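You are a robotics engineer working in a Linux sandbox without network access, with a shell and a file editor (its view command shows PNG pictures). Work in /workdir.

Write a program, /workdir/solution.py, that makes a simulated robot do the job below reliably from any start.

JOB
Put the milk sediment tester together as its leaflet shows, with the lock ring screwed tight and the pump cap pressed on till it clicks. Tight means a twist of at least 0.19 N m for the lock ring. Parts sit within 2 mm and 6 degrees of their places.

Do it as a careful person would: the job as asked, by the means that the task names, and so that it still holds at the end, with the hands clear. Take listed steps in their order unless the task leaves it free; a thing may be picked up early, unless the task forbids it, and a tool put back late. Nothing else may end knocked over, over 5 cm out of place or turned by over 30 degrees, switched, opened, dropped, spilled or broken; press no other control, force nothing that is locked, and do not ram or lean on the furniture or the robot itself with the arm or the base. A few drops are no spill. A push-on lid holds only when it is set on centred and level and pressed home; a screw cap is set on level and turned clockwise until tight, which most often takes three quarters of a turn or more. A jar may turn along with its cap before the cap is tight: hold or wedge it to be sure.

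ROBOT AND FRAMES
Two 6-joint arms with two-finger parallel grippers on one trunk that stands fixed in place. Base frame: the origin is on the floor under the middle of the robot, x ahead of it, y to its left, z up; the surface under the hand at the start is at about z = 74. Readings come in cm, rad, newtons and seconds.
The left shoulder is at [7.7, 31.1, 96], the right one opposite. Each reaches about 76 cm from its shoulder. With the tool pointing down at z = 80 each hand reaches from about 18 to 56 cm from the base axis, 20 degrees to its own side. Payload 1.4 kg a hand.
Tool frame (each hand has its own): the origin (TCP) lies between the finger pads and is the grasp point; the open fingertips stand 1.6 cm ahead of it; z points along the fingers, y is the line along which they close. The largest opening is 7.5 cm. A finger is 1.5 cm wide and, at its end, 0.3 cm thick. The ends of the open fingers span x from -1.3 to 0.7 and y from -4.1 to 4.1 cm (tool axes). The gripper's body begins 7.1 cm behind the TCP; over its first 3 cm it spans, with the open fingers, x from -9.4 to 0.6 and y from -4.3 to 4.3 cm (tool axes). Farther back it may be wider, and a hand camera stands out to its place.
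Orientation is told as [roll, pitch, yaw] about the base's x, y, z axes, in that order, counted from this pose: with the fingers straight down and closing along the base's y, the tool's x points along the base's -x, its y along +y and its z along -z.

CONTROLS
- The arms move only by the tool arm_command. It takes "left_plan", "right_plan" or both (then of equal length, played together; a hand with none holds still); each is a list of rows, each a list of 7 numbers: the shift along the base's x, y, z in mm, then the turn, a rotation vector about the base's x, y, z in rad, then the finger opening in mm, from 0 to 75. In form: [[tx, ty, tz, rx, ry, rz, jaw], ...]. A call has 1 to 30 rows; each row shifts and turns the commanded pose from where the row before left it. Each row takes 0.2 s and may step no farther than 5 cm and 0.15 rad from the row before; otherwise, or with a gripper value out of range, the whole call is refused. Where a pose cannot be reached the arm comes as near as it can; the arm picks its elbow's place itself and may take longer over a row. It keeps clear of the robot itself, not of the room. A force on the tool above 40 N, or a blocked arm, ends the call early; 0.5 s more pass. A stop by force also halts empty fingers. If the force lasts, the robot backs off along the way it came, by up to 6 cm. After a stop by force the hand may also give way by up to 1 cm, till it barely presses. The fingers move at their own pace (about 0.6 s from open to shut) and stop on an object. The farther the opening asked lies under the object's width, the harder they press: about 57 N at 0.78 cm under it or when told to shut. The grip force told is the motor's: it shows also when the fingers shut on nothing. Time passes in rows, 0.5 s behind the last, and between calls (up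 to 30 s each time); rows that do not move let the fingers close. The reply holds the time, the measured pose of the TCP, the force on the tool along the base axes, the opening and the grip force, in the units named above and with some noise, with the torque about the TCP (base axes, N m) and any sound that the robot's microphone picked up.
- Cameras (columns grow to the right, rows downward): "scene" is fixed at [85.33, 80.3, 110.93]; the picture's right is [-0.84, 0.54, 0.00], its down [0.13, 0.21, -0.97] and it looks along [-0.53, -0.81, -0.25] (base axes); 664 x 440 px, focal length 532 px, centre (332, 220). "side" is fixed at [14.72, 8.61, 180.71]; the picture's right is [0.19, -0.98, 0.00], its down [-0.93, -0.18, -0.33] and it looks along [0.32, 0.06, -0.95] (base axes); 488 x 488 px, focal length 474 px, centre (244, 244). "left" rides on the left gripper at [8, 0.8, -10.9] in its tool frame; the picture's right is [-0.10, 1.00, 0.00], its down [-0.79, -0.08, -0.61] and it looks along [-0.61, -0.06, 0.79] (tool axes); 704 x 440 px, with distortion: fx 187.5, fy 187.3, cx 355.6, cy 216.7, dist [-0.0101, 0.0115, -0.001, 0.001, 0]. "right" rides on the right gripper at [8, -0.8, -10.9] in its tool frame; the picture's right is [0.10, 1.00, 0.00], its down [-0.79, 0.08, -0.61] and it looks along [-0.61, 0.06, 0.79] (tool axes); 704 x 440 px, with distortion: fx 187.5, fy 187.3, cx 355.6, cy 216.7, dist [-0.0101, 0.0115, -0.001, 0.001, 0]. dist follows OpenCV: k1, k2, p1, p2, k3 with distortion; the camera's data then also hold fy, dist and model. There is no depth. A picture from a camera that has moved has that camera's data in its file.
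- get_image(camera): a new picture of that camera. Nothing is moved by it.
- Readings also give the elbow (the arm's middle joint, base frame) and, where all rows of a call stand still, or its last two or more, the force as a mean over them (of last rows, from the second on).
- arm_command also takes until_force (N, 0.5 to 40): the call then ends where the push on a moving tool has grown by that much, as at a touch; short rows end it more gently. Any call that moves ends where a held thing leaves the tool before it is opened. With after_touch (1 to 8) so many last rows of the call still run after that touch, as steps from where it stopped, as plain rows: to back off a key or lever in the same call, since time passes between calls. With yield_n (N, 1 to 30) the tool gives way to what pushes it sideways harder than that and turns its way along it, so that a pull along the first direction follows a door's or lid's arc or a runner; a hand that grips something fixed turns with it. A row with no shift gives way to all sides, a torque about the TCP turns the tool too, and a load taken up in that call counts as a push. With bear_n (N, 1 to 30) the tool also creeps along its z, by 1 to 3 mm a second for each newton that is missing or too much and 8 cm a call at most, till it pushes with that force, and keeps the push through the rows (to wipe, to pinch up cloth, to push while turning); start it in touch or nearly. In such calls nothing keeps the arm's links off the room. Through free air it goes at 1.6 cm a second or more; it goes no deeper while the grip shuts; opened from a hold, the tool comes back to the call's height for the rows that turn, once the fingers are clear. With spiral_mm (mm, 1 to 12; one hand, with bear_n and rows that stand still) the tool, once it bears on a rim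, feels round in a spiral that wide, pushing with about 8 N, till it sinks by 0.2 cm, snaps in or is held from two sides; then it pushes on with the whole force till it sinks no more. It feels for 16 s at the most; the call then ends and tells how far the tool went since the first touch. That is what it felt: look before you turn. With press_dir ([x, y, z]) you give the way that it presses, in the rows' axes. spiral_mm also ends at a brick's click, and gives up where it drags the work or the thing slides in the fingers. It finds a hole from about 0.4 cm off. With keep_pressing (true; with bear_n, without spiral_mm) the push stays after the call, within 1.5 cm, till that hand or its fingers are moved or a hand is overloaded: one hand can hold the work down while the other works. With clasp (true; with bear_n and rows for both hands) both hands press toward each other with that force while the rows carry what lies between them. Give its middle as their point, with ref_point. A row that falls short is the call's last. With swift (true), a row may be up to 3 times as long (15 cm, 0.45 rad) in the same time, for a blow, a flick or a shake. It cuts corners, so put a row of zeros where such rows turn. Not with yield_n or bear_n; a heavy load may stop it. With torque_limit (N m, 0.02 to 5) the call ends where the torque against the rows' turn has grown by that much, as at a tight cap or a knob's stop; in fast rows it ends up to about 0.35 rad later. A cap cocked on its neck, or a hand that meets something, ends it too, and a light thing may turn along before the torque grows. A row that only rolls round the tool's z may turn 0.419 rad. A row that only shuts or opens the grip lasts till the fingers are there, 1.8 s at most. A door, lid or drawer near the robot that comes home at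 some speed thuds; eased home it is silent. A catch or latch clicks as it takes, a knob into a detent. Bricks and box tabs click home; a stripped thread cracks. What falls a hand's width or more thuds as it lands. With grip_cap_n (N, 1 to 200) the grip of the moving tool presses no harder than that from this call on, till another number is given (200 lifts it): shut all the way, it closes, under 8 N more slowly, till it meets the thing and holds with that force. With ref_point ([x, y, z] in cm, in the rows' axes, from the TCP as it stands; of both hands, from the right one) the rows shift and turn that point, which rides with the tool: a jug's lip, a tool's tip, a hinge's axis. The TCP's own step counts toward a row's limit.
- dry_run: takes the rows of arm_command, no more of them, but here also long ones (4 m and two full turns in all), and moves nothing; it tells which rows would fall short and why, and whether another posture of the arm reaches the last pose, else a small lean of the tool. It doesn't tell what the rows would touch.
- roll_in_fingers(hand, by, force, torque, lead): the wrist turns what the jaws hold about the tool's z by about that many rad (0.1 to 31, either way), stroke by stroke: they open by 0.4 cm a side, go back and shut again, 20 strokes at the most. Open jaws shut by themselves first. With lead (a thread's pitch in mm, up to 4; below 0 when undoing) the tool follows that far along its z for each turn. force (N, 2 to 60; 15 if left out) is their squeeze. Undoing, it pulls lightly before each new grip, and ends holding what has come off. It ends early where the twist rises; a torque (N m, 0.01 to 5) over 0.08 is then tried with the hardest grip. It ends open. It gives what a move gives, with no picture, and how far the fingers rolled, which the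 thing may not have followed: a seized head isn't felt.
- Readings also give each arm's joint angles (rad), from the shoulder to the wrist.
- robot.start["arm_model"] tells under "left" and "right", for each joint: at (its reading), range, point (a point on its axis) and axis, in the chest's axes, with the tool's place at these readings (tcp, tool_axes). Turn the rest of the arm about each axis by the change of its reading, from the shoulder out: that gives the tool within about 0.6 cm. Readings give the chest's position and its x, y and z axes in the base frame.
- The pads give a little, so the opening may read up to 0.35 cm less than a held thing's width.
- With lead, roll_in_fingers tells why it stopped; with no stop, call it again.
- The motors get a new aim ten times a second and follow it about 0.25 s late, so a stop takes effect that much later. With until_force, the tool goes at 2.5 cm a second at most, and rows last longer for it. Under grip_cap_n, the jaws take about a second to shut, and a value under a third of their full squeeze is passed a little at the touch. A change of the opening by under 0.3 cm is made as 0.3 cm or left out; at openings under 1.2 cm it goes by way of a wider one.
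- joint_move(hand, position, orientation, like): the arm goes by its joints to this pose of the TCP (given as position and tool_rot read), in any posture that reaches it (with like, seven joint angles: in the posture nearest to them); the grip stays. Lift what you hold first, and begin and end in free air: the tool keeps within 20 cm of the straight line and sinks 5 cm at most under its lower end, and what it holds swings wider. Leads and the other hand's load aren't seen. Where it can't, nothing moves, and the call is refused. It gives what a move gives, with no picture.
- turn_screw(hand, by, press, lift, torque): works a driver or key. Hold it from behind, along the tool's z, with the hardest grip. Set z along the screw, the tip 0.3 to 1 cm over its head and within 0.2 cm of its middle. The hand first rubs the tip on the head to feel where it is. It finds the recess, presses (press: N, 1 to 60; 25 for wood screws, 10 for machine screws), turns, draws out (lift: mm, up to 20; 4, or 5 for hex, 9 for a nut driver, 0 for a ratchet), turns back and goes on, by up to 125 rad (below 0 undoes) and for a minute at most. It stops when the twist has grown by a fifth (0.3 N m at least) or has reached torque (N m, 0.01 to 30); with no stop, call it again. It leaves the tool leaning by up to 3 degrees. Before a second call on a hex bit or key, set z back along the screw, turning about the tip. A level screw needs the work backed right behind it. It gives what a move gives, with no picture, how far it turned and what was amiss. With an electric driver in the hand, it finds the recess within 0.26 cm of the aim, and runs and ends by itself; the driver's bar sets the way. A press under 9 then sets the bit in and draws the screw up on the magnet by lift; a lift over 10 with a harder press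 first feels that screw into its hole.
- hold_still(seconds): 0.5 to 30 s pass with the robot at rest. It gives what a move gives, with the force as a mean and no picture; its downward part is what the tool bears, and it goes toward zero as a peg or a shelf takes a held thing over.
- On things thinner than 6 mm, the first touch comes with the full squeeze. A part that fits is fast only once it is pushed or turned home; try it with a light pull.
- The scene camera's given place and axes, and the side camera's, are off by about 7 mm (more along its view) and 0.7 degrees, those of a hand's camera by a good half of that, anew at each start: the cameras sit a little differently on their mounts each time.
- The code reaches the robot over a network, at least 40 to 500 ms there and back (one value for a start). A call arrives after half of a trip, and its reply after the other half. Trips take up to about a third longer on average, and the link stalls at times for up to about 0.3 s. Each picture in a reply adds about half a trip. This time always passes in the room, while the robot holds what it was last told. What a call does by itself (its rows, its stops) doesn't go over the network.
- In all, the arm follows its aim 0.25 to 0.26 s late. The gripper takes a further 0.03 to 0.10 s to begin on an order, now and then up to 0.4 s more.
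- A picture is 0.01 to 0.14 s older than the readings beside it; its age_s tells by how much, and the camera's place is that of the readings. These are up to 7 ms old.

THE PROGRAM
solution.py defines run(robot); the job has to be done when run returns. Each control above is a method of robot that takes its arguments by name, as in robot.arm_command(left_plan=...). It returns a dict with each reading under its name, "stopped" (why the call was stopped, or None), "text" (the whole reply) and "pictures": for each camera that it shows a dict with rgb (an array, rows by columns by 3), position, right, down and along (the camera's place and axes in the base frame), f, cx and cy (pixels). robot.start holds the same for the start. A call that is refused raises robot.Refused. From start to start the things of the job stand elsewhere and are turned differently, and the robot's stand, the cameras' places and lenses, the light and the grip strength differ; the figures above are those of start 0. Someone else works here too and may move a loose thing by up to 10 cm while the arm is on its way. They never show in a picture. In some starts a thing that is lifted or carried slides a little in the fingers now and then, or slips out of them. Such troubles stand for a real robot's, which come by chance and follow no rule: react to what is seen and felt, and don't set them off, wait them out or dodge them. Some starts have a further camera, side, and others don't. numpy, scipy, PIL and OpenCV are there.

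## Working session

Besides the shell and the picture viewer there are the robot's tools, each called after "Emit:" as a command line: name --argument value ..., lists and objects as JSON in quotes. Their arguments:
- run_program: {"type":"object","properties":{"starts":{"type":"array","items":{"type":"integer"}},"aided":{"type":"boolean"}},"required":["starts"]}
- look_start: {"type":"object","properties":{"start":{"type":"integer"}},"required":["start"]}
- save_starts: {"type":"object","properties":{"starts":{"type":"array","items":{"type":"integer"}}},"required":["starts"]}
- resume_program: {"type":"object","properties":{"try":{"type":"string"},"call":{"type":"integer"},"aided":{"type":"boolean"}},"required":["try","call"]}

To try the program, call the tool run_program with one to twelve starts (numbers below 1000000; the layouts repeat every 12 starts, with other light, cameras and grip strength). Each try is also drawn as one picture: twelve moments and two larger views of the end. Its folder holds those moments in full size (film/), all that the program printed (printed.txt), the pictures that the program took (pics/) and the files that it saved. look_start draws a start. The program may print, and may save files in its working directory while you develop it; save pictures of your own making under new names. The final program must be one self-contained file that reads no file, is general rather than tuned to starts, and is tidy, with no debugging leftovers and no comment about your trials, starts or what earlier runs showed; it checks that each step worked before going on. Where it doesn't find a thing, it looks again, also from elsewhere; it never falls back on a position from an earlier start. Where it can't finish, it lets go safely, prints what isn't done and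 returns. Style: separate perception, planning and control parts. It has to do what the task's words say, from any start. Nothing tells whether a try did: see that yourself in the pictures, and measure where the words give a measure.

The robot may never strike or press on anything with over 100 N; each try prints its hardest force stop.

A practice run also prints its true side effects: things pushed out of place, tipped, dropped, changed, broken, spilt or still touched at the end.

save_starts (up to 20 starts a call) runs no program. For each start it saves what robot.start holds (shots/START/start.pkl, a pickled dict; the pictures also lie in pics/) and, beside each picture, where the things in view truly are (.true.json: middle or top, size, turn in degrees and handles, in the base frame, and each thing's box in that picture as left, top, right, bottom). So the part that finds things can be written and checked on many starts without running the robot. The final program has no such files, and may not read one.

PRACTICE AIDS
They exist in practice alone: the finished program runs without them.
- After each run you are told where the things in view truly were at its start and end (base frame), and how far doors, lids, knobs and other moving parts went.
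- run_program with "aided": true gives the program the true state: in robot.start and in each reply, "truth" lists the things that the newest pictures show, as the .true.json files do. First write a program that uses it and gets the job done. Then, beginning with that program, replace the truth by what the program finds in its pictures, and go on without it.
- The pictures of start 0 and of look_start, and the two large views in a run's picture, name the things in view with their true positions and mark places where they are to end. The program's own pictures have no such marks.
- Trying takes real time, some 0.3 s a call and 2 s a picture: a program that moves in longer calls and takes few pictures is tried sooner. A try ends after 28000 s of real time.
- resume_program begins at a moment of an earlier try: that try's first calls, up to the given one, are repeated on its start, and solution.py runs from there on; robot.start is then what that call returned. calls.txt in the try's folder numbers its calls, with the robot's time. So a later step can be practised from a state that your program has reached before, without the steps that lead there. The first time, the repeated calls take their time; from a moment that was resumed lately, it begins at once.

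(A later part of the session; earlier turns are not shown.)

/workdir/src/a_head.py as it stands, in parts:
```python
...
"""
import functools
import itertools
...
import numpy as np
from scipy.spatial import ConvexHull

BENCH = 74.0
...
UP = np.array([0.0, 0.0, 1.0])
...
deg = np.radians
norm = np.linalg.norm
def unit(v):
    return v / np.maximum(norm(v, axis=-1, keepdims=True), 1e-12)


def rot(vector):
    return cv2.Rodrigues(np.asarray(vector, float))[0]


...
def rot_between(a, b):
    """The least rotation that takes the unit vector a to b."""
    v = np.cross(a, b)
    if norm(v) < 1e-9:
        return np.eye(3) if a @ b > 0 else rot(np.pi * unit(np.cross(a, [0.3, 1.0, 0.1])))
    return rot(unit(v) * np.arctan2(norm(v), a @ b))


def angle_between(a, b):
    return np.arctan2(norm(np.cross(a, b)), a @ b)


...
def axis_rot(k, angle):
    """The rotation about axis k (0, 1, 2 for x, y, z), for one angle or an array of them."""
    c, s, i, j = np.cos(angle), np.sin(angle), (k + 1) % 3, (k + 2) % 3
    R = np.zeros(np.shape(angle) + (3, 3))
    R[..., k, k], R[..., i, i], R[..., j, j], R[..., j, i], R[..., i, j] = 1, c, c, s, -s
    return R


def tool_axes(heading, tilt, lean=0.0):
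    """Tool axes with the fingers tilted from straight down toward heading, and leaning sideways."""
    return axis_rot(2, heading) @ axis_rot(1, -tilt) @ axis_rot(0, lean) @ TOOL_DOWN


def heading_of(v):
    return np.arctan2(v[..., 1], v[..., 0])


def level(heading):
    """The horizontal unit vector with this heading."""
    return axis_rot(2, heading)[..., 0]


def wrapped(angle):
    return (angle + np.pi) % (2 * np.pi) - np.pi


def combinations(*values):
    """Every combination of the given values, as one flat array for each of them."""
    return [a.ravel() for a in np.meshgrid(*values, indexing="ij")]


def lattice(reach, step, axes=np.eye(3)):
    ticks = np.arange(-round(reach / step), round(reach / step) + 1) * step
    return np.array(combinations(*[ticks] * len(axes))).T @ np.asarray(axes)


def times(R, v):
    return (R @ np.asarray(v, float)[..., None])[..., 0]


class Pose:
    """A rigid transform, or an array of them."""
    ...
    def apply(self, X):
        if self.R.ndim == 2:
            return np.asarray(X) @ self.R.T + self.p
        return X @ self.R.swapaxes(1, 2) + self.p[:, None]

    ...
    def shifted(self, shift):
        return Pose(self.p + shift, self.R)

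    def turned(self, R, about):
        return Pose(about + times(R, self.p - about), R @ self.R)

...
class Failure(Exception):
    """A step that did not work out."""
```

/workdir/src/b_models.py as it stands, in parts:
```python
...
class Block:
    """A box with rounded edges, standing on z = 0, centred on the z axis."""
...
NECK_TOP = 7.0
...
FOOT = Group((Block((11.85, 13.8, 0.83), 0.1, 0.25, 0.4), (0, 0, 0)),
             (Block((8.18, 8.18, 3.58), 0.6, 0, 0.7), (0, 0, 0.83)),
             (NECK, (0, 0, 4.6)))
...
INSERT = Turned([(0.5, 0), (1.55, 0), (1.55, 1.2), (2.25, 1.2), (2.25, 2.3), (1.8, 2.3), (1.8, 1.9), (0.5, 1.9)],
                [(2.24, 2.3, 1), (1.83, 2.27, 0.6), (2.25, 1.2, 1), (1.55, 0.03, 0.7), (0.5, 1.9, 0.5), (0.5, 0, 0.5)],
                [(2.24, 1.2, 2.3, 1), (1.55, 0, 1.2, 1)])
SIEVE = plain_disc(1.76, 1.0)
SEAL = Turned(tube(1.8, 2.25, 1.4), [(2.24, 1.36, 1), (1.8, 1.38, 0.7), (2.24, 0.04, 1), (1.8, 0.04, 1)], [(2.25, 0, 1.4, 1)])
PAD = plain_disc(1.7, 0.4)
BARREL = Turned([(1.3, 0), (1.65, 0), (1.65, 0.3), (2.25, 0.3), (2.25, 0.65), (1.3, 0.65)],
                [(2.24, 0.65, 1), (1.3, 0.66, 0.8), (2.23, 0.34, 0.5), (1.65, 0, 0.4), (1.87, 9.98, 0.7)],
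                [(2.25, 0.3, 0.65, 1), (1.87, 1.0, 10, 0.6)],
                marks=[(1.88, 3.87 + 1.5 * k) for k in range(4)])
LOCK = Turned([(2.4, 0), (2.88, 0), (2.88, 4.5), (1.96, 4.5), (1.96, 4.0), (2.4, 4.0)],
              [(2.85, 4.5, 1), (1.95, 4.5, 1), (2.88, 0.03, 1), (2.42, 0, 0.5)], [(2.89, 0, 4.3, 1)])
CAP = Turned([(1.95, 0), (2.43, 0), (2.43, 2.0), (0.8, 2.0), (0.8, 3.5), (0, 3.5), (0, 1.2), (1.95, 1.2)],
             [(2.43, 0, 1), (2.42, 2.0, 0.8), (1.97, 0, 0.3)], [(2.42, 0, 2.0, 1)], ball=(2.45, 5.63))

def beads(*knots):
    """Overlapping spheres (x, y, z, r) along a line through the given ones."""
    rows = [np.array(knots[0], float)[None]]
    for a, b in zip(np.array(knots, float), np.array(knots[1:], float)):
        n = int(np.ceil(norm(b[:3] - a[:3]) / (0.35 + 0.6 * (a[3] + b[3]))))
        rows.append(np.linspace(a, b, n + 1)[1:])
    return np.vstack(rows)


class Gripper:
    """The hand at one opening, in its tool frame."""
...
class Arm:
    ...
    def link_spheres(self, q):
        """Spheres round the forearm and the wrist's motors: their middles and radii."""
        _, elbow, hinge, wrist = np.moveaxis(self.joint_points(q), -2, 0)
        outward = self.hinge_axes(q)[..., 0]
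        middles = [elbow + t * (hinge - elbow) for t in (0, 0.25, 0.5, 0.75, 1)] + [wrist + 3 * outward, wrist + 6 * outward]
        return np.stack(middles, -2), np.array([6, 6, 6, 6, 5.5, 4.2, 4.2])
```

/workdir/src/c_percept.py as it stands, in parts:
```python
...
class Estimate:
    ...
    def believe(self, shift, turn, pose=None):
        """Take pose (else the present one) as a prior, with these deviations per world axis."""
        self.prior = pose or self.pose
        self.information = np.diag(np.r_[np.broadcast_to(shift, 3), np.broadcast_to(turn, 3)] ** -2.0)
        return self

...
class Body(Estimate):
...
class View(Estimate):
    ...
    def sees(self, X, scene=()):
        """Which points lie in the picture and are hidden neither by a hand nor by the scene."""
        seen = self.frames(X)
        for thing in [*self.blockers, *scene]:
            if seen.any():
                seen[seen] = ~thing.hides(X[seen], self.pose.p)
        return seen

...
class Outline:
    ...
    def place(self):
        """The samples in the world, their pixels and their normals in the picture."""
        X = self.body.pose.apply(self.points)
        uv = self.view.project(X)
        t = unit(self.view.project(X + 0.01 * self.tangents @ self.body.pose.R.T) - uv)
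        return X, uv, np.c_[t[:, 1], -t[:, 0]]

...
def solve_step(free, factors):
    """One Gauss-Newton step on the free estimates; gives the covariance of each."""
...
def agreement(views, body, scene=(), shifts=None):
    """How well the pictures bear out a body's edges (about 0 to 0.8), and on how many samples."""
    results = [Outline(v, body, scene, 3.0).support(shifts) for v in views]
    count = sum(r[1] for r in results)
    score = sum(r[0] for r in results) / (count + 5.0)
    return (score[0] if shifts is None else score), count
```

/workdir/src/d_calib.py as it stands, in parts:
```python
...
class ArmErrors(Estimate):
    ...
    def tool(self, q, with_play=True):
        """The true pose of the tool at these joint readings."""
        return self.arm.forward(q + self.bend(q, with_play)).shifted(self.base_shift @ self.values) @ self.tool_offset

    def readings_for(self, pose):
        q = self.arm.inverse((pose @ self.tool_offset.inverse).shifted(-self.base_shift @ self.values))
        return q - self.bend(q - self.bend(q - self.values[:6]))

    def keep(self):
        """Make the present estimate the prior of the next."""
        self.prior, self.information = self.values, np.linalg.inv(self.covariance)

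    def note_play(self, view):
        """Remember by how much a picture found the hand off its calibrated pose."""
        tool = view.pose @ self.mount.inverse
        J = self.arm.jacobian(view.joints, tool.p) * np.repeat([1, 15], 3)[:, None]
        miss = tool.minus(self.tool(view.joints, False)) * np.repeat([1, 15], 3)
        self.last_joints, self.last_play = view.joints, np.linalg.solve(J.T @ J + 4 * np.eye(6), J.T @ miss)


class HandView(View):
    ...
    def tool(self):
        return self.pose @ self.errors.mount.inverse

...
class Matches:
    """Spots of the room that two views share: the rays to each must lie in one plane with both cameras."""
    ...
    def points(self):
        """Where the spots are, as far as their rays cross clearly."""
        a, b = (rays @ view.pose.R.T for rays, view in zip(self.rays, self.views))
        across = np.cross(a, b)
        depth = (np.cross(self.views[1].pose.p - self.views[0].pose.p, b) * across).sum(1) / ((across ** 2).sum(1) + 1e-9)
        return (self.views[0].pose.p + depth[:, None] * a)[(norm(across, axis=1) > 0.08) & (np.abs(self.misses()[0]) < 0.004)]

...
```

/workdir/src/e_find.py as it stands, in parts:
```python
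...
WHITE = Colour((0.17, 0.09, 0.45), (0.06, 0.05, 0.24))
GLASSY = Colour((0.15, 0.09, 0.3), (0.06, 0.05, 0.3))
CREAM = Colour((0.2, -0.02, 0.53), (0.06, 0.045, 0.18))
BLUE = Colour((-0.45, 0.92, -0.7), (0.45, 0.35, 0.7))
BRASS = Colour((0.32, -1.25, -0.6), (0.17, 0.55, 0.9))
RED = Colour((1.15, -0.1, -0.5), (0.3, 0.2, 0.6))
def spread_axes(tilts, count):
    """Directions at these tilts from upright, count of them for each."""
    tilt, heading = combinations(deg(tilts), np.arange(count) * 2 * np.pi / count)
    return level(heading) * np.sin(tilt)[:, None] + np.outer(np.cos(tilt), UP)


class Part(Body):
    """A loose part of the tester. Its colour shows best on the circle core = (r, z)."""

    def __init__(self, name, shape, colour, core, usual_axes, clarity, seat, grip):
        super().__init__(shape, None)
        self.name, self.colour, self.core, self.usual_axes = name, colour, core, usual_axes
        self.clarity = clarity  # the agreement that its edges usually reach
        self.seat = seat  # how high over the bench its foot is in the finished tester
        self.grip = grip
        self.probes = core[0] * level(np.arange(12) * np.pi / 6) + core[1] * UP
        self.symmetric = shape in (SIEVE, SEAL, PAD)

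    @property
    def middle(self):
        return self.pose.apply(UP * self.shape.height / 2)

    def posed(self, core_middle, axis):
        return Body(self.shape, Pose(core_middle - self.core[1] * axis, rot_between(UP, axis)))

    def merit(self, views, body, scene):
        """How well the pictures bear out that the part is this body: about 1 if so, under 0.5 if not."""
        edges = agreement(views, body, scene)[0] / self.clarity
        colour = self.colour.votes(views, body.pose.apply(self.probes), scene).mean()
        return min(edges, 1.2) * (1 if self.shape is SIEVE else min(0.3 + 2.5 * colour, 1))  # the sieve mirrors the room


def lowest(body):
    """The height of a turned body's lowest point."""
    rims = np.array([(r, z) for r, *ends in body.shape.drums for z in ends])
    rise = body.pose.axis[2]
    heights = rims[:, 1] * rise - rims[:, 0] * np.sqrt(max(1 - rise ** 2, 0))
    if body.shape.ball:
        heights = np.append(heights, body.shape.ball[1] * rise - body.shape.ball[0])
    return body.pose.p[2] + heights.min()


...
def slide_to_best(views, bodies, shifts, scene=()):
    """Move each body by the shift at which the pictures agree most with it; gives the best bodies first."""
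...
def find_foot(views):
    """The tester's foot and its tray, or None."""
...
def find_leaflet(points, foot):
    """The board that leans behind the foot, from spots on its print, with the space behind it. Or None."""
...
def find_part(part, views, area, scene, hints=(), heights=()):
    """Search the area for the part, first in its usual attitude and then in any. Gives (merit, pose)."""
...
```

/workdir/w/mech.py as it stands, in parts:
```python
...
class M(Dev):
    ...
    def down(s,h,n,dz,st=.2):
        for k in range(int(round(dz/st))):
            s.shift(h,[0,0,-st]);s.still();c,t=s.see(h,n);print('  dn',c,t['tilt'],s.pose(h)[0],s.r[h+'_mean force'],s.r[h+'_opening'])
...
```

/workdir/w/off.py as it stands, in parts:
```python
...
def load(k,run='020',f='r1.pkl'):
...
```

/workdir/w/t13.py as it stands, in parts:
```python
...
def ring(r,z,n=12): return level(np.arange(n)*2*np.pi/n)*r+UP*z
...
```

```bash
cd /workdir; python3 - <<'E'
import re
s=open('src/e_find.py').read()
old=s[s.index('class Part(Body):'):s.index('    @property\n    def middle')]
new='''class Part(Body):
    """A loose part of the tester; its pose is None while it is not known."""

    def __init__(self, name, shape, seat, grip, gates, colour, core, clarity, usual_axes=(UP,)):
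        super().__init__(shape, None)
        self.name, self.grip, self.gates, self.colour, self.usual_axes = name, grip, gates, colour, usual_axes
        self.seat = seat  # how high over the bench its foot is in the finished tester
        self.core = core  # (r, z) of the circle on which its colour shows best
        self.clarity = clarity  # the agreement that its edges usually reach
        self.probes = core[0] * level(np.arange(12) * np.pi / 6) + core[1] * UP
        self.symmetric = shape in (SIEVE, SEAL, PAD)
        self.in_hand = None  # its pose in the tool's frame, while it is held

'''
s=s.replace(old,new)
s=s.replace('''def lowest(body):''','''def parts_in_order():
    """The parts in the order in which the leaflet has them fitted."""
    return [
        Part("drain insert", INSERT, 5.8, Grip(4.48, 8, 0.55, 1.35, 30, 0.3), [Gate(FOOT, NECK_TOP, 1.2)], WHITE, (1.6, 1.8), 0.57),
        Part("sieve disc", SIEVE, 7.7, Grip(3.48, 5, 0.3, 0.45, 30), [Gate(INSERT, 2.3, 0.4)], WHITE, (1, 0.6), 0.6),
        Part("seal ring", SEAL, 8.1, Grip(4.48, 3, 0.55, 0.4, 30), [Gate(SIEVE, 1.0, 0.6)], BLUE, (2.03, 0.7), 0.68),
        Part("filter pad", PAD, 8.7, Grip(3.35, 1, 0.3, 0.05, 25), [Gate(SEAL, 1.4, 0)], CREAM, (1, 0.25), 0.85),
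        Part("tester barrel", BARREL, 9.1, Grip(3.7, 10, 0.9, 6, 45, 7), [Gate(SEAL, 1.4, 0.4, 0.08)], GLASSY, (1.8, 0.5), 0.32),
        Part("lock ring", LOCK, 6.05, Grip(5.7, 20, 0.9, 2.9, 57, 2.9),
             [Gate(BARREL, 10, 1.5, 0.2), Gate(BARREL, 6, 1.5, 0.07), Gate(BARREL, 0.65, 1, 0.08), Gate(FOOT, NECK_TOP, 0.35)],
             BRASS, (2.5, 2.5), 0.78),
        Part("pump cap", CAP, 18.0, Grip(4.8, 40, 0.9, 0, 60), [Gate(BARREL, 10, 0.95, 0.07)], RED, (1.5, 5.63), 0.62, spread_axes([90], 24)),
    ]


def lowest(body):''')
open('src/e_find.py','w').write(s)

s=open('src/b_models.py').read()
s=s.replace('''def beads(*knots):''','''@dataclasses.dataclass
class Grip:
    """How a part is held."""
    width: float
    force: float  # N
    depth: float  # of the part's axis in the fingers
    low: float  # how far down on the part the fingertips reach
    angle: float  # the best one between the fingers and the part's axis, in degrees
    low_inverted: float = None  # like low, for a part that may come to stand on its head


@dataclasses.dataclass
class Gate:
    """A narrow place on a part's way down: at this height on its mate, with depth more to go."""
    mate: object
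    height: float
    depth: float
    play: float = 0.05


def beads(*knots):''')
open('src/b_models.py','w').write(s)
s=open('src/a_head.py').read()
s=s.replace('import functools','import copy\nimport dataclasses\nimport functools').replace('from scipy.spatial import ConvexHull','from scipy.sparse.csgraph import dijkstra\nfrom scipy.spatial import ConvexHull\nfrom scipy.spatial.distance import cdist')
open('src/a_head.py','w').write(s)
E
cat > src/e_state.py <<'E'


# ======================================================================================
# Perception: keeping track of the work place
# ======================================================================================

class WorkPlace:
    """What is known of the bench, kept up to date from the hands' pictures."""
    RESTS = BENCH + np.array([0, 0.68, 0.83, 2.2, 4.41])  # heights of what a loose part may lie on
    SURE = 0.75  # the merit from which a part counts as found

    def __init__(self):
        self.parts, self.stack = parts_in_order(), []
        self.foot = self.tray = self.leaflet = None

    @property
    def things(self):
        return [self.foot, self.tray, *(part for part in self.parts if part.pose is not None)]

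    @property
    def area(self):
        return self.foot.pose @ Pose((-2, 0, 0)), (20, 38)

    def others(self, part):
        return [thing for thing in self.things if thing is not part]

    def thing(self, shape):
        return next(thing for thing in self.things if thing.shape is shape)

    def seat_of(self, part):
        return self.foot.pose.shifted(UP * part.seat)

    def calibrate(self, views):
        """Learn the arms' errors from what the views share, and find the foot, its tray and the leaflet."""
        errors = list({id(view.errors): view.errors for view in views}.values())
        matches = [m for m in (Matches(a, b, 0.25) for a, b in itertools.combinations(views, 2)) if len(m) >= 12]
        for _ in range(8):
            solve_step([*views, *errors], [*matches, *views])
        found = find_foot(views)
        if found is None:
            return False
        for body in found:
            body.believe((5, 5, 0.02), (0.001, 0.001, 0.1), Pose((*body.pose.p[:2], BENCH), axis_rot(2, heading_of(body.pose.R[:, 0]))))
        fit(views, found, [*views, *errors, *found], (3, 2, 2, 1.5), factors=[*matches, *views])
        for one in errors:
            one.keep()
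        self.foot, self.tray = found
        self.leaflet = find_leaflet(np.vstack([m.points() for m in matches]), self.foot)
        return True

    def register(self, views, free=(), reaches=(3, 2, 1.5), learn=False):
        """Refine the views by the foot and what stands on it, together with the free bodies."""
        errors = [view.errors for view in views if learn]
        fixed = [body for body in (self.foot, self.tray, *self.stack) if body not in free]
        fit(views, [*fixed, *free], [*views, *errors, *free], reaches, self.things, views)
        for one in errors:
            one.keep()
        for view in views:
            view.errors.note_play(view)

    def search(self, part, views, hints=()):
        """Look for a part all over the work place; tells whether it was found."""
        scene = [thing for thing in (*self.others(part), self.leaflet) if thing is not None]
        if part.shape is SIEVE:
            hints = [*hints, *self.tray.pose.apply([(x, 0, 2.2) for x in (0, 2, -2, 3.5, -3.5)])]
        merit, pose = find_part(part, views, self.area, scene, hints)
        part.pose = pose if merit > self.SURE else None
        return merit, pose

    def expect_at_rest(self, part):
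        """Take as the prior of a loose part that it lies flat on something, where it nearly does."""
        if part.symmetric and part.pose.axis[2] < 0:
            part.pose = part.pose.turned(rot(np.pi * part.pose.R[:, 0]), part.middle)
        plumb = np.sign(part.pose.axis[2]) * UP
        flat = angle_between(part.pose.axis, plumb) < deg(9)
        if flat:
            part.pose = part.pose.turned(rot_between(part.pose.axis, plumb), part.middle)
        drops = lowest(part) - self.RESTS
        drop = drops[np.abs(drops).argmin()]
        if abs(drop) < 0.4:
            part.pose = part.pose.shifted(-drop * UP)
        part.believe((0.5, 0.5, 0.03 if abs(drop) < 0.4 and flat else 0.1), 0.004 if flat else 0.04)

    def track(self, part, views, reach=0.6, learn=False):
        """Follow up a loose part near where it was; tells whether it is there."""
        before, scene = part.pose, self.others(part)
        self.register(views, reaches=(4, 2))
        slide_to_best(views, [part], lattice(reach, 0.15, np.eye(3)[:2]), scene)
        self.expect_at_rest(part)
        self.register(views, [part], learn=learn)
        if part.merit(views, part, scene) > 0.55:
            return True
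        part.pose = before
        return False

    def track_held(self, part, views):
        """Measure a held part, and the top of the stack; the first view is that of the hand that holds it."""
        scene, top = self.others(part), self.stack[-3:]
        part.pose = views[0].tool @ part.in_hand
        self.register(views, reaches=(4, 2))
        part.pose = views[0].tool @ part.in_hand
        if agreement(views, part, scene)[0] < 0.8 * part.clarity:
            slide_to_best(views, [part], lattice(0.45, 0.15), scene)
        part.believe(0.15, 0.03)
        self.register(views, [part, *(body.believe((0.03, 0.03, 0.01), 0.003) for body in top)])
        part.in_hand = views[0].tool.inverse @ part.pose
        return part.merit(views, part, scene)

    def inspect(self, part, views, height):
        """Measure a part that was let go on the stack, where its foot should be at this height."""
        scene, part.pose = self.others(part), None
        self.register(views, reaches=(4, 2))
        seat = self.foot.pose.shifted(UP * height)
        guesses = [Body(part.shape, seat.shifted(UP * rise)) for rise in (0, 0.4, 0.8, 1.2)]
        guesses += [Body(part.shape, Pose(seat.p + 0.4 * UP, rot_between(UP, axis))) for axis in spread_axes([12], 6)]
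        for body in guesses:
            slide_to_best(views, [body], lattice(0.3, 0.15), scene)
            fit(views, [body], [body.believe(0.15, 0.05)], (2, 1.5), scene)
        merits = [part.merit(views, body, scene) for body in guesses]
        part.pose = guesses[int(np.argmax(merits))].pose
        return max(merits)
E
cat > src/f_plan.py <<'E'


# ======================================================================================
# Planning: clearances, routes, grasps and viewpoints
# ======================================================================================

def box_body(frame, low, high):
    low, high = np.array(low, float), np.array(high, float)
    return Body(Block(high - low, 0.1, 0), frame @ Pose((*(low + high)[:2] / 2, low[2])))


TRUNK = box_body(Pose(), (-30, -50, 0), (12, 50, 91))


def obstacles(place, but=None):
    """The known things, and the room that is left to whatever stands beside and behind the work place."""
    if place.foot is None:
        return [TRUNK]
    frame = place.foot.pose
    beside = [((-40, 39, 0), (40, 99, 10)), ((-40, -99, 0), (40, -39, 10)), ((-40, -99, 0), (40, -50, 35)),
              ((15, 33, 0), (60, 99, 28)), ((15, -99, 0), (60, -33, 28))]
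    spout = box_body(frame, (4, -1, 1.8), (6.6, 1, 3.6))
    behind = place.leaflet or box_body(frame, (12, -33, 0), (60, 33, 28))
    return [TRUNK, spout, behind, *(box_body(frame, *box) for box in beside), *place.others(but)]


class ArmBulk:
    """An arm as an obstacle for the other one, with the berth that the robot itself keeps."""
    HAND = np.array([(-1, 0, -1, 4), (-3.5, 0, -6, 6), (-4.4, 0, -12, 5.5), (-4.4, 0, -17, 4.5), (2.5, 0, -11, 3), (8.5, 0, -11.8, 2.5)])
    BERTH = 1.5

    def __init__(self, hand, joints):
        tools = hand.errors.tool(np.atleast_2d(joints))
        links, radii = hand.arm.link_spheres(np.atleast_2d(joints) + hand.errors.values[:6])
        self.middles = np.concatenate([tools.apply(self.HAND[:, :3]), links], 1).reshape(-1, 3)
        self.radii = np.tile(np.r_[self.HAND[:, 3], radii], len(links)) + self.BERTH

    def gap(self, X):
        return (cdist(X.reshape(-1, 3), self.middles) - self.radii).min(1).reshape(X.shape[:-1])


def surface_points(shape):
    round_it = level(np.arange(10) * np.pi / 5)
    rings = [r * round_it + UP * z for r, z0, z1 in shape.drums for z in np.linspace(z0, z1, 2 + int((z1 - z0) / 2))]
    if shape.ball:
        rings.append(UP * shape.ball[1] + shape.ball[0] * spread_axes([20, 55, 90], 8))
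    return np.vstack(rings)


class Space:
    """The room that an arm has, with its fingers at one opening and perhaps a part in them."""

    def __init__(self, hand, obstacles, opening, load=None, floor=BENCH):
        self.arm, self.errors, self.obstacles, self.floor = hand.arm, hand.errors, obstacles, floor
        self.spheres = Gripper(opening).spheres
        if load is not None:
            self.spheres = np.vstack([self.spheres, np.pad(load.in_hand.apply(surface_points(load.shape)), ((0, 0), (0, 1)))])

    def gaps(self, q):
        """For each row of joint angles, the gap at each sphere of the hand and the arm."""
        links, radii = self.arm.link_spheres(q + self.errors.values[:6])
        X = np.concatenate([self.errors.tool(q).apply(self.spheres[:, :3]), links], 1)
        return np.min([X[..., 2] - self.floor, *(body.gap(X) for body in self.obstacles)], 0) - np.r_[self.spheres[:, 3], radii]

    def clearance(self, q):
        return self.gaps(q).min(1)

    def span(self, a, b):
        """About how far the hand travels between two sets of joint angles."""
        return norm((a - b) * (45, 45, 35, 25, 20, 10), axis=-1)


def plan_route(space, start, goal, margin=2.0):
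    """Joint angles to pass, in straight lines, on a short and clear way to the goal."""
    ends = space.errors.tool(np.array([start, goal]))
    rise, back, end = combinations([0, 3, 7, 13, 20], [0, 6, 13], [0, 1])
    vias = ends[end].shifted(np.outer(rise, UP) + back[:, None] * unit((space.arm.base - ends.p[end]) * (1, 1, 0)))
    swivel, reach, tilt = combinations(np.linspace(start[0], goal[0], 3), [24, 34], deg([10, 40]))
    homes = Pose(space.arm.base + reach[:, None] * level(swivel) + UP * (BENCH + 26), tool_axes(swivel, tilt))
    nodes = np.vstack([space.errors.readings_for(vias[rise + back > 0]), space.errors.readings_for(homes)])
    nodes = np.vstack([start, goal, nodes[space.arm.leeway(nodes) > deg(2)]])
    at_ends = space.clearance(nodes[:2]) - 0.2

    def clear(q):
        growing = [gap + 0.15 * space.span(q, at) for gap, at in zip(at_ends, nodes)]
        return space.clearance(q) >= np.minimum(margin, np.minimum(*growing))

    nodes = nodes[clear(nodes)]
    costs, checked = space.span(nodes[:, None], nodes) + 4, set()
    while True:
        lengths, before = dijkstra(costs, indices=0, return_predecessors=True)
        if not np.isfinite(lengths[1]):
            raise Failure("there is no clear way for the arm")
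        path = [1]
        while path[0]:
            path.insert(0, before[path[0]])
        legs = [leg for leg in zip(path, path[1:]) if leg not in checked]
        if not legs:
            return nodes[path[1:]]
        for a, b in legs:
            checked.add((a, b))
            if not clear(np.linspace(nodes[a], nodes[b], 2 + int(costs[a, b] / 1.5))).all():
                costs[a, b] = costs[b, a] = np.inf
                break


def way_out(tool):
    """The direction in which open fingers leave a part."""
    return unit(UP - tool.axis)


def awkwardness(space, tools, shifts):
    """How ill each pose suits the arm, counting the poses shifted from it too; infinite if it won't do."""
    q = np.array([space.errors.readings_for(tools.shifted(shift)) for shift in shifts])
    leeway = space.arm.leeway(q).min(0)
    cost = 3 * (1 - leeway / deg(16)).clip(min=0) ** 2 + 0.5 * (q[0, :, 4] - np.pi / 2) ** 2 + 0.15 * q[0, :, 5] ** 2
    cost[(leeway < deg(3)) | (tools.apply(space.spheres[:, :3])[..., 2].min(1) < space.floor - 0.2)] = np.inf
    tips = np.flatnonzero(space.spheres[:, 2] > -0.5)
    near, far = np.full((2, len(cost)), 9.0)
    for stage in q:
        rows = np.flatnonzero(np.isfinite(cost))
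        gaps = space.gaps(stage[rows])
        near[rows] = np.minimum(near[rows], gaps[:, tips].min(1))
        far[rows] = np.minimum(far[rows], np.delete(gaps, tips, 1).min(1))
        cost[(near < -0.15) | (far < -0.15)] = np.inf
    return cost + 6 * (0.25 - near).clip(min=0) + 3 * (1 - far / 1.2).clip(min=0) ** 2


class Holds:
    """The ways to hold a part: tool poses in its frame, by kind (rows) and by azimuth (columns)."""
    ANGLES = deg([-30, -20, -10, 0, 10, 20, 25, 30, 35, 40, 45, 50, 53, 56, 59, 62, 66, 70, 75, 80, 90])
    AZIMUTHS = deg(np.arange(0, 360, 10))

    def __init__(self, part):
        grip, shape = part.grip, part.shape
        self.opening = min(grip.width + 1.5, 7.5)
        tools, angles = [self.tools_at(self.ANGLES, grip.depth, grip.low)], [self.ANGLES]
        if grip.low_inverted is not None:
            inverted = Pose(UP * shape.height, axis_rot(0, np.pi))
            tools.append(inverted @ self.tools_at(self.ANGLES[3:14:2], grip.depth, grip.low_inverted))
            angles.append(np.pi - self.ANGLES[3:14:2])
        self.tools = Pose(np.concatenate([t.p for t in tools]), np.concatenate([t.R for t in tools]))
        spheres = Gripper(self.opening).spheres
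        room = (shape.gap(self.tools[:, 0].apply(spheres[:, :3])) - spheres[:, 3]).min(1)
        self.costs = np.where(room > 0, ((np.concatenate(angles) - deg(grip.angle)) / deg(25)) ** 2, np.inf)

    @classmethod
    def tools_at(cls, angles, depth, low, azimuths=None):
        azimuths = cls.AZIMUTHS if azimuths is None else azimuths
        angle, azimuth = np.meshgrid(angles, azimuths, indexing="ij")
        inset = np.where(angle > 0, np.maximum(depth, 0.6 * np.cos(angle) ** 2), 0.6)
        point = Gripper.CORNER - inset[..., None] * (1, 0, 0) - (0, 0, depth)
        height = low + depth * np.cos(angle) + inset * np.abs(np.sin(angle))
        R = tool_axes(azimuth, angle)
        return Pose(height[..., None] * UP - times(R, point), R)

    def rate(self, space, pose, rise, kinds=None):
        """The awkwardness of each hold with the part at this pose, where it must also move up by rise."""
        costs = np.full(self.tools.p.shape[:2], np.inf)
        kinds = np.isfinite(self.costs if kinds is None else self.costs + kinds)
        tools = pose @ self.tools[kinds]
        tools = Pose(tools.p.reshape(-1, 3), tools.R.reshape(-1, 3, 3))
        shifts = [0 * UP, 3 * way_out(tools), 6 * way_out(tools), *np.outer(np.linspace(3, rise, 1 + int(rise / 5)), UP)]
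        costs[kinds] = (awkwardness(space, tools, shifts) + 4 * tools.R[:, 2, 1] ** 2).reshape(-1, len(self.AZIMUTHS))
        return costs


@dataclasses.dataclass
class Transfer:
    """One carry of a part: by which hand, how held, and with the tool ending where."""
    hand: object
    opening: float
    hold: Pose
    end: Pose
    final: bool


def entry_rise(place, part):
    """How far over its seat a part begins its way down."""
    gate = part.gates[0]
    return place.thing(gate.mate).pose.p[2] + gate.height + 2.5 - place.seat_of(part).p[2]


def plan_transfer(place, part, hands):
    """The best way to take a part to its seat or, if there is none, to a spot from which there is."""
    holds, seat = Holds(part), place.seat_of(part)
    spaces = [Space(hand, obstacles(place, but=part), holds.opening) for hand in hands]
    picks = np.array([holds.rate(space, part.pose, 3) for space in spaces])
    seats = np.array([holds.rate(space, seat, entry_rise(place, part)) for space in spaces])
    for hand, costs in zip(hands, seats):
        wanted = heading_of(seat.p - hand.arm.base) - hand.side * deg(15)
        costs += 2 * wrapped(holds.AZIMUTHS + heading_of(seat.R[:, 0]) - wanted) ** 2

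    def best(starts, ends, goal, final):
        costs = starts.min(2) + ends.min(2) + holds.costs * (1 if final else 0.1)
        h, kind = np.unravel_index(np.nan_to_num(costs, nan=np.inf, posinf=np.inf).argmin(), costs.shape)
        hold, end = holds.tools[kind, starts[h, kind].argmin()], holds.tools[kind, ends[h, kind].argmin()]
        return costs[h, kind], Transfer(hands[h], holds.opening, hold, goal @ end, final)

    cost, transfer = best(picks, seats, seat, True)
    cost -= seats.min()
    if cost > 6:
        useful = np.minimum(picks.min(2), seats.min(2))
        for stage in stages(place, part, hands):
            there = np.array([holds.rate(space, stage, 3, kinds) for space, kinds in zip(spaces, useful)])
            first_cost, first = best(picks, there, stage, False)
            total = 0.5 * first_cost + best(there, seats, seat, True)[0] - seats.min() + 4
            if total < cost:
                cost, transfer = total, first
    if not np.isfinite(cost):
        raise Failure("there is no way to take hold of it")
    return transfer


def free_spots(place, part):
    """Spots on the bench with room for the part and a hand round it, the roomiest first."""
    spots = place.foot.pose.apply(np.array(combinations(np.arange(-14, 3, 2), np.arange(-26, 27, 2), [0])).T)
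    room = np.min([body.gap(spots + UP * z) for body in obstacles(place, but=part) for z in (0.3, 2.5)], 0)
    order = np.argsort(-np.minimum(room, 9) + 0.05 * norm(spots - part.pose.p, axis=1))
    return spots[order][room[order] > part.shape.radius + 2]


def stages(place, part, hands):
    """Poses in which the part could be laid down for a new hold."""
    spots = free_spots(place, part)
    for hand in hands:
        near = spots[np.abs(norm((spots - hand.arm.base)[:, :2], axis=1) - 36) < 6]
        for spot in near[:1]:
            radial = heading_of(spot - hand.arm.base)
            for axis in (UP, *level(radial + deg([0, 45, -45, 90, -90, 180]))):
                if axis[2] or part.shape.height > 2:
                    body = Body(part.shape, Pose(spot - 0.5 * part.shape.height * axis, rot_between(UP, axis)))
                    yield body.pose.shifted(UP * (BENCH - lowest(body)))


def plan_viewpoint(space, probe, targets, scene, distances, elevations, across=None):
    """Joint angles from which the hand's camera sees the targets well; if asked, at right angles to a heading."""
    azimuth, elevation, distance, pan, dip = combinations(deg(np.arange(-135, 136, 15)), deg(elevations), distances,
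                                                          deg([-40, -20, 0, 20, 40]), deg([12, 26]))
    eyes = targets.mean(0) + distance[:, None] * (np.outer(np.sin(elevation), UP) - np.cos(elevation)[:, None] * level(azimuth))
    R = tool_axes(azimuth + pan, np.pi / 2 - elevation - dip)
    tools = Pose(eyes - R @ space.errors.mount.p, R)
    q = space.errors.readings_for(tools)
    leeway = space.arm.leeway(q)
    cost = 0.12 * distance + 2 * np.abs(elevation - deg(elevations[0])) + (1 - leeway / deg(15)).clip(min=0) ** 2 + 0.3 * (q[:, 4] - np.pi / 2) ** 2
    if across is not None:
        cost += 3 * np.cos(azimuth - across) ** 2
    order = np.argsort(cost)
    order = order[leeway[order] > deg(4)]
    order = order[space.clearance(q[order]) > 1.5][:40]
    if not len(order):
        raise Failure("there is no place to look from")
    for k in order:
        probe.pose = tools[k] @ space.errors.mount
        cost[k] += 4 * (1 - probe.sees(targets, scene).mean())
    return q[order[cost[order].argmin()]]


def plan_strokes(place, ring, hands):
    """The hand for screwing the ring, and its poses along a stroke with the ring at z = 0."""
    headings, best = deg(np.arange(130, -131, -5)), (np.inf,)
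    for hand, tilt in itertools.product(hands, deg([63, 66, 69])):
        space = Space(hand, obstacles(place, but=ring), 7.5)
        tools = Holds.tools_at([tilt], 0.9, 2.7, headings)[0].shifted(place.foot.pose.p)
        costs = awkwardness(space, tools.shifted(UP * ring.seat), [0 * UP, UP])
        for count in (21, 17, 13, 9):
            worst = np.lib.stride_tricks.sliding_window_view(costs, count).max(1)
            k = worst.argmin()
            best = min(best, (worst[k] + 40 / count, hand, tools[k:k + count]), key=lambda option: option[0])
    if not np.isfinite(best[0]):
        raise Failure("there is no room to turn it")
    return best[1:]
E
ls src
```

```text
a_head.py
b_models.py
c_percept.py
d_calib.py
e_find.py
e_state.py
f_plan.py
g_control.py
```

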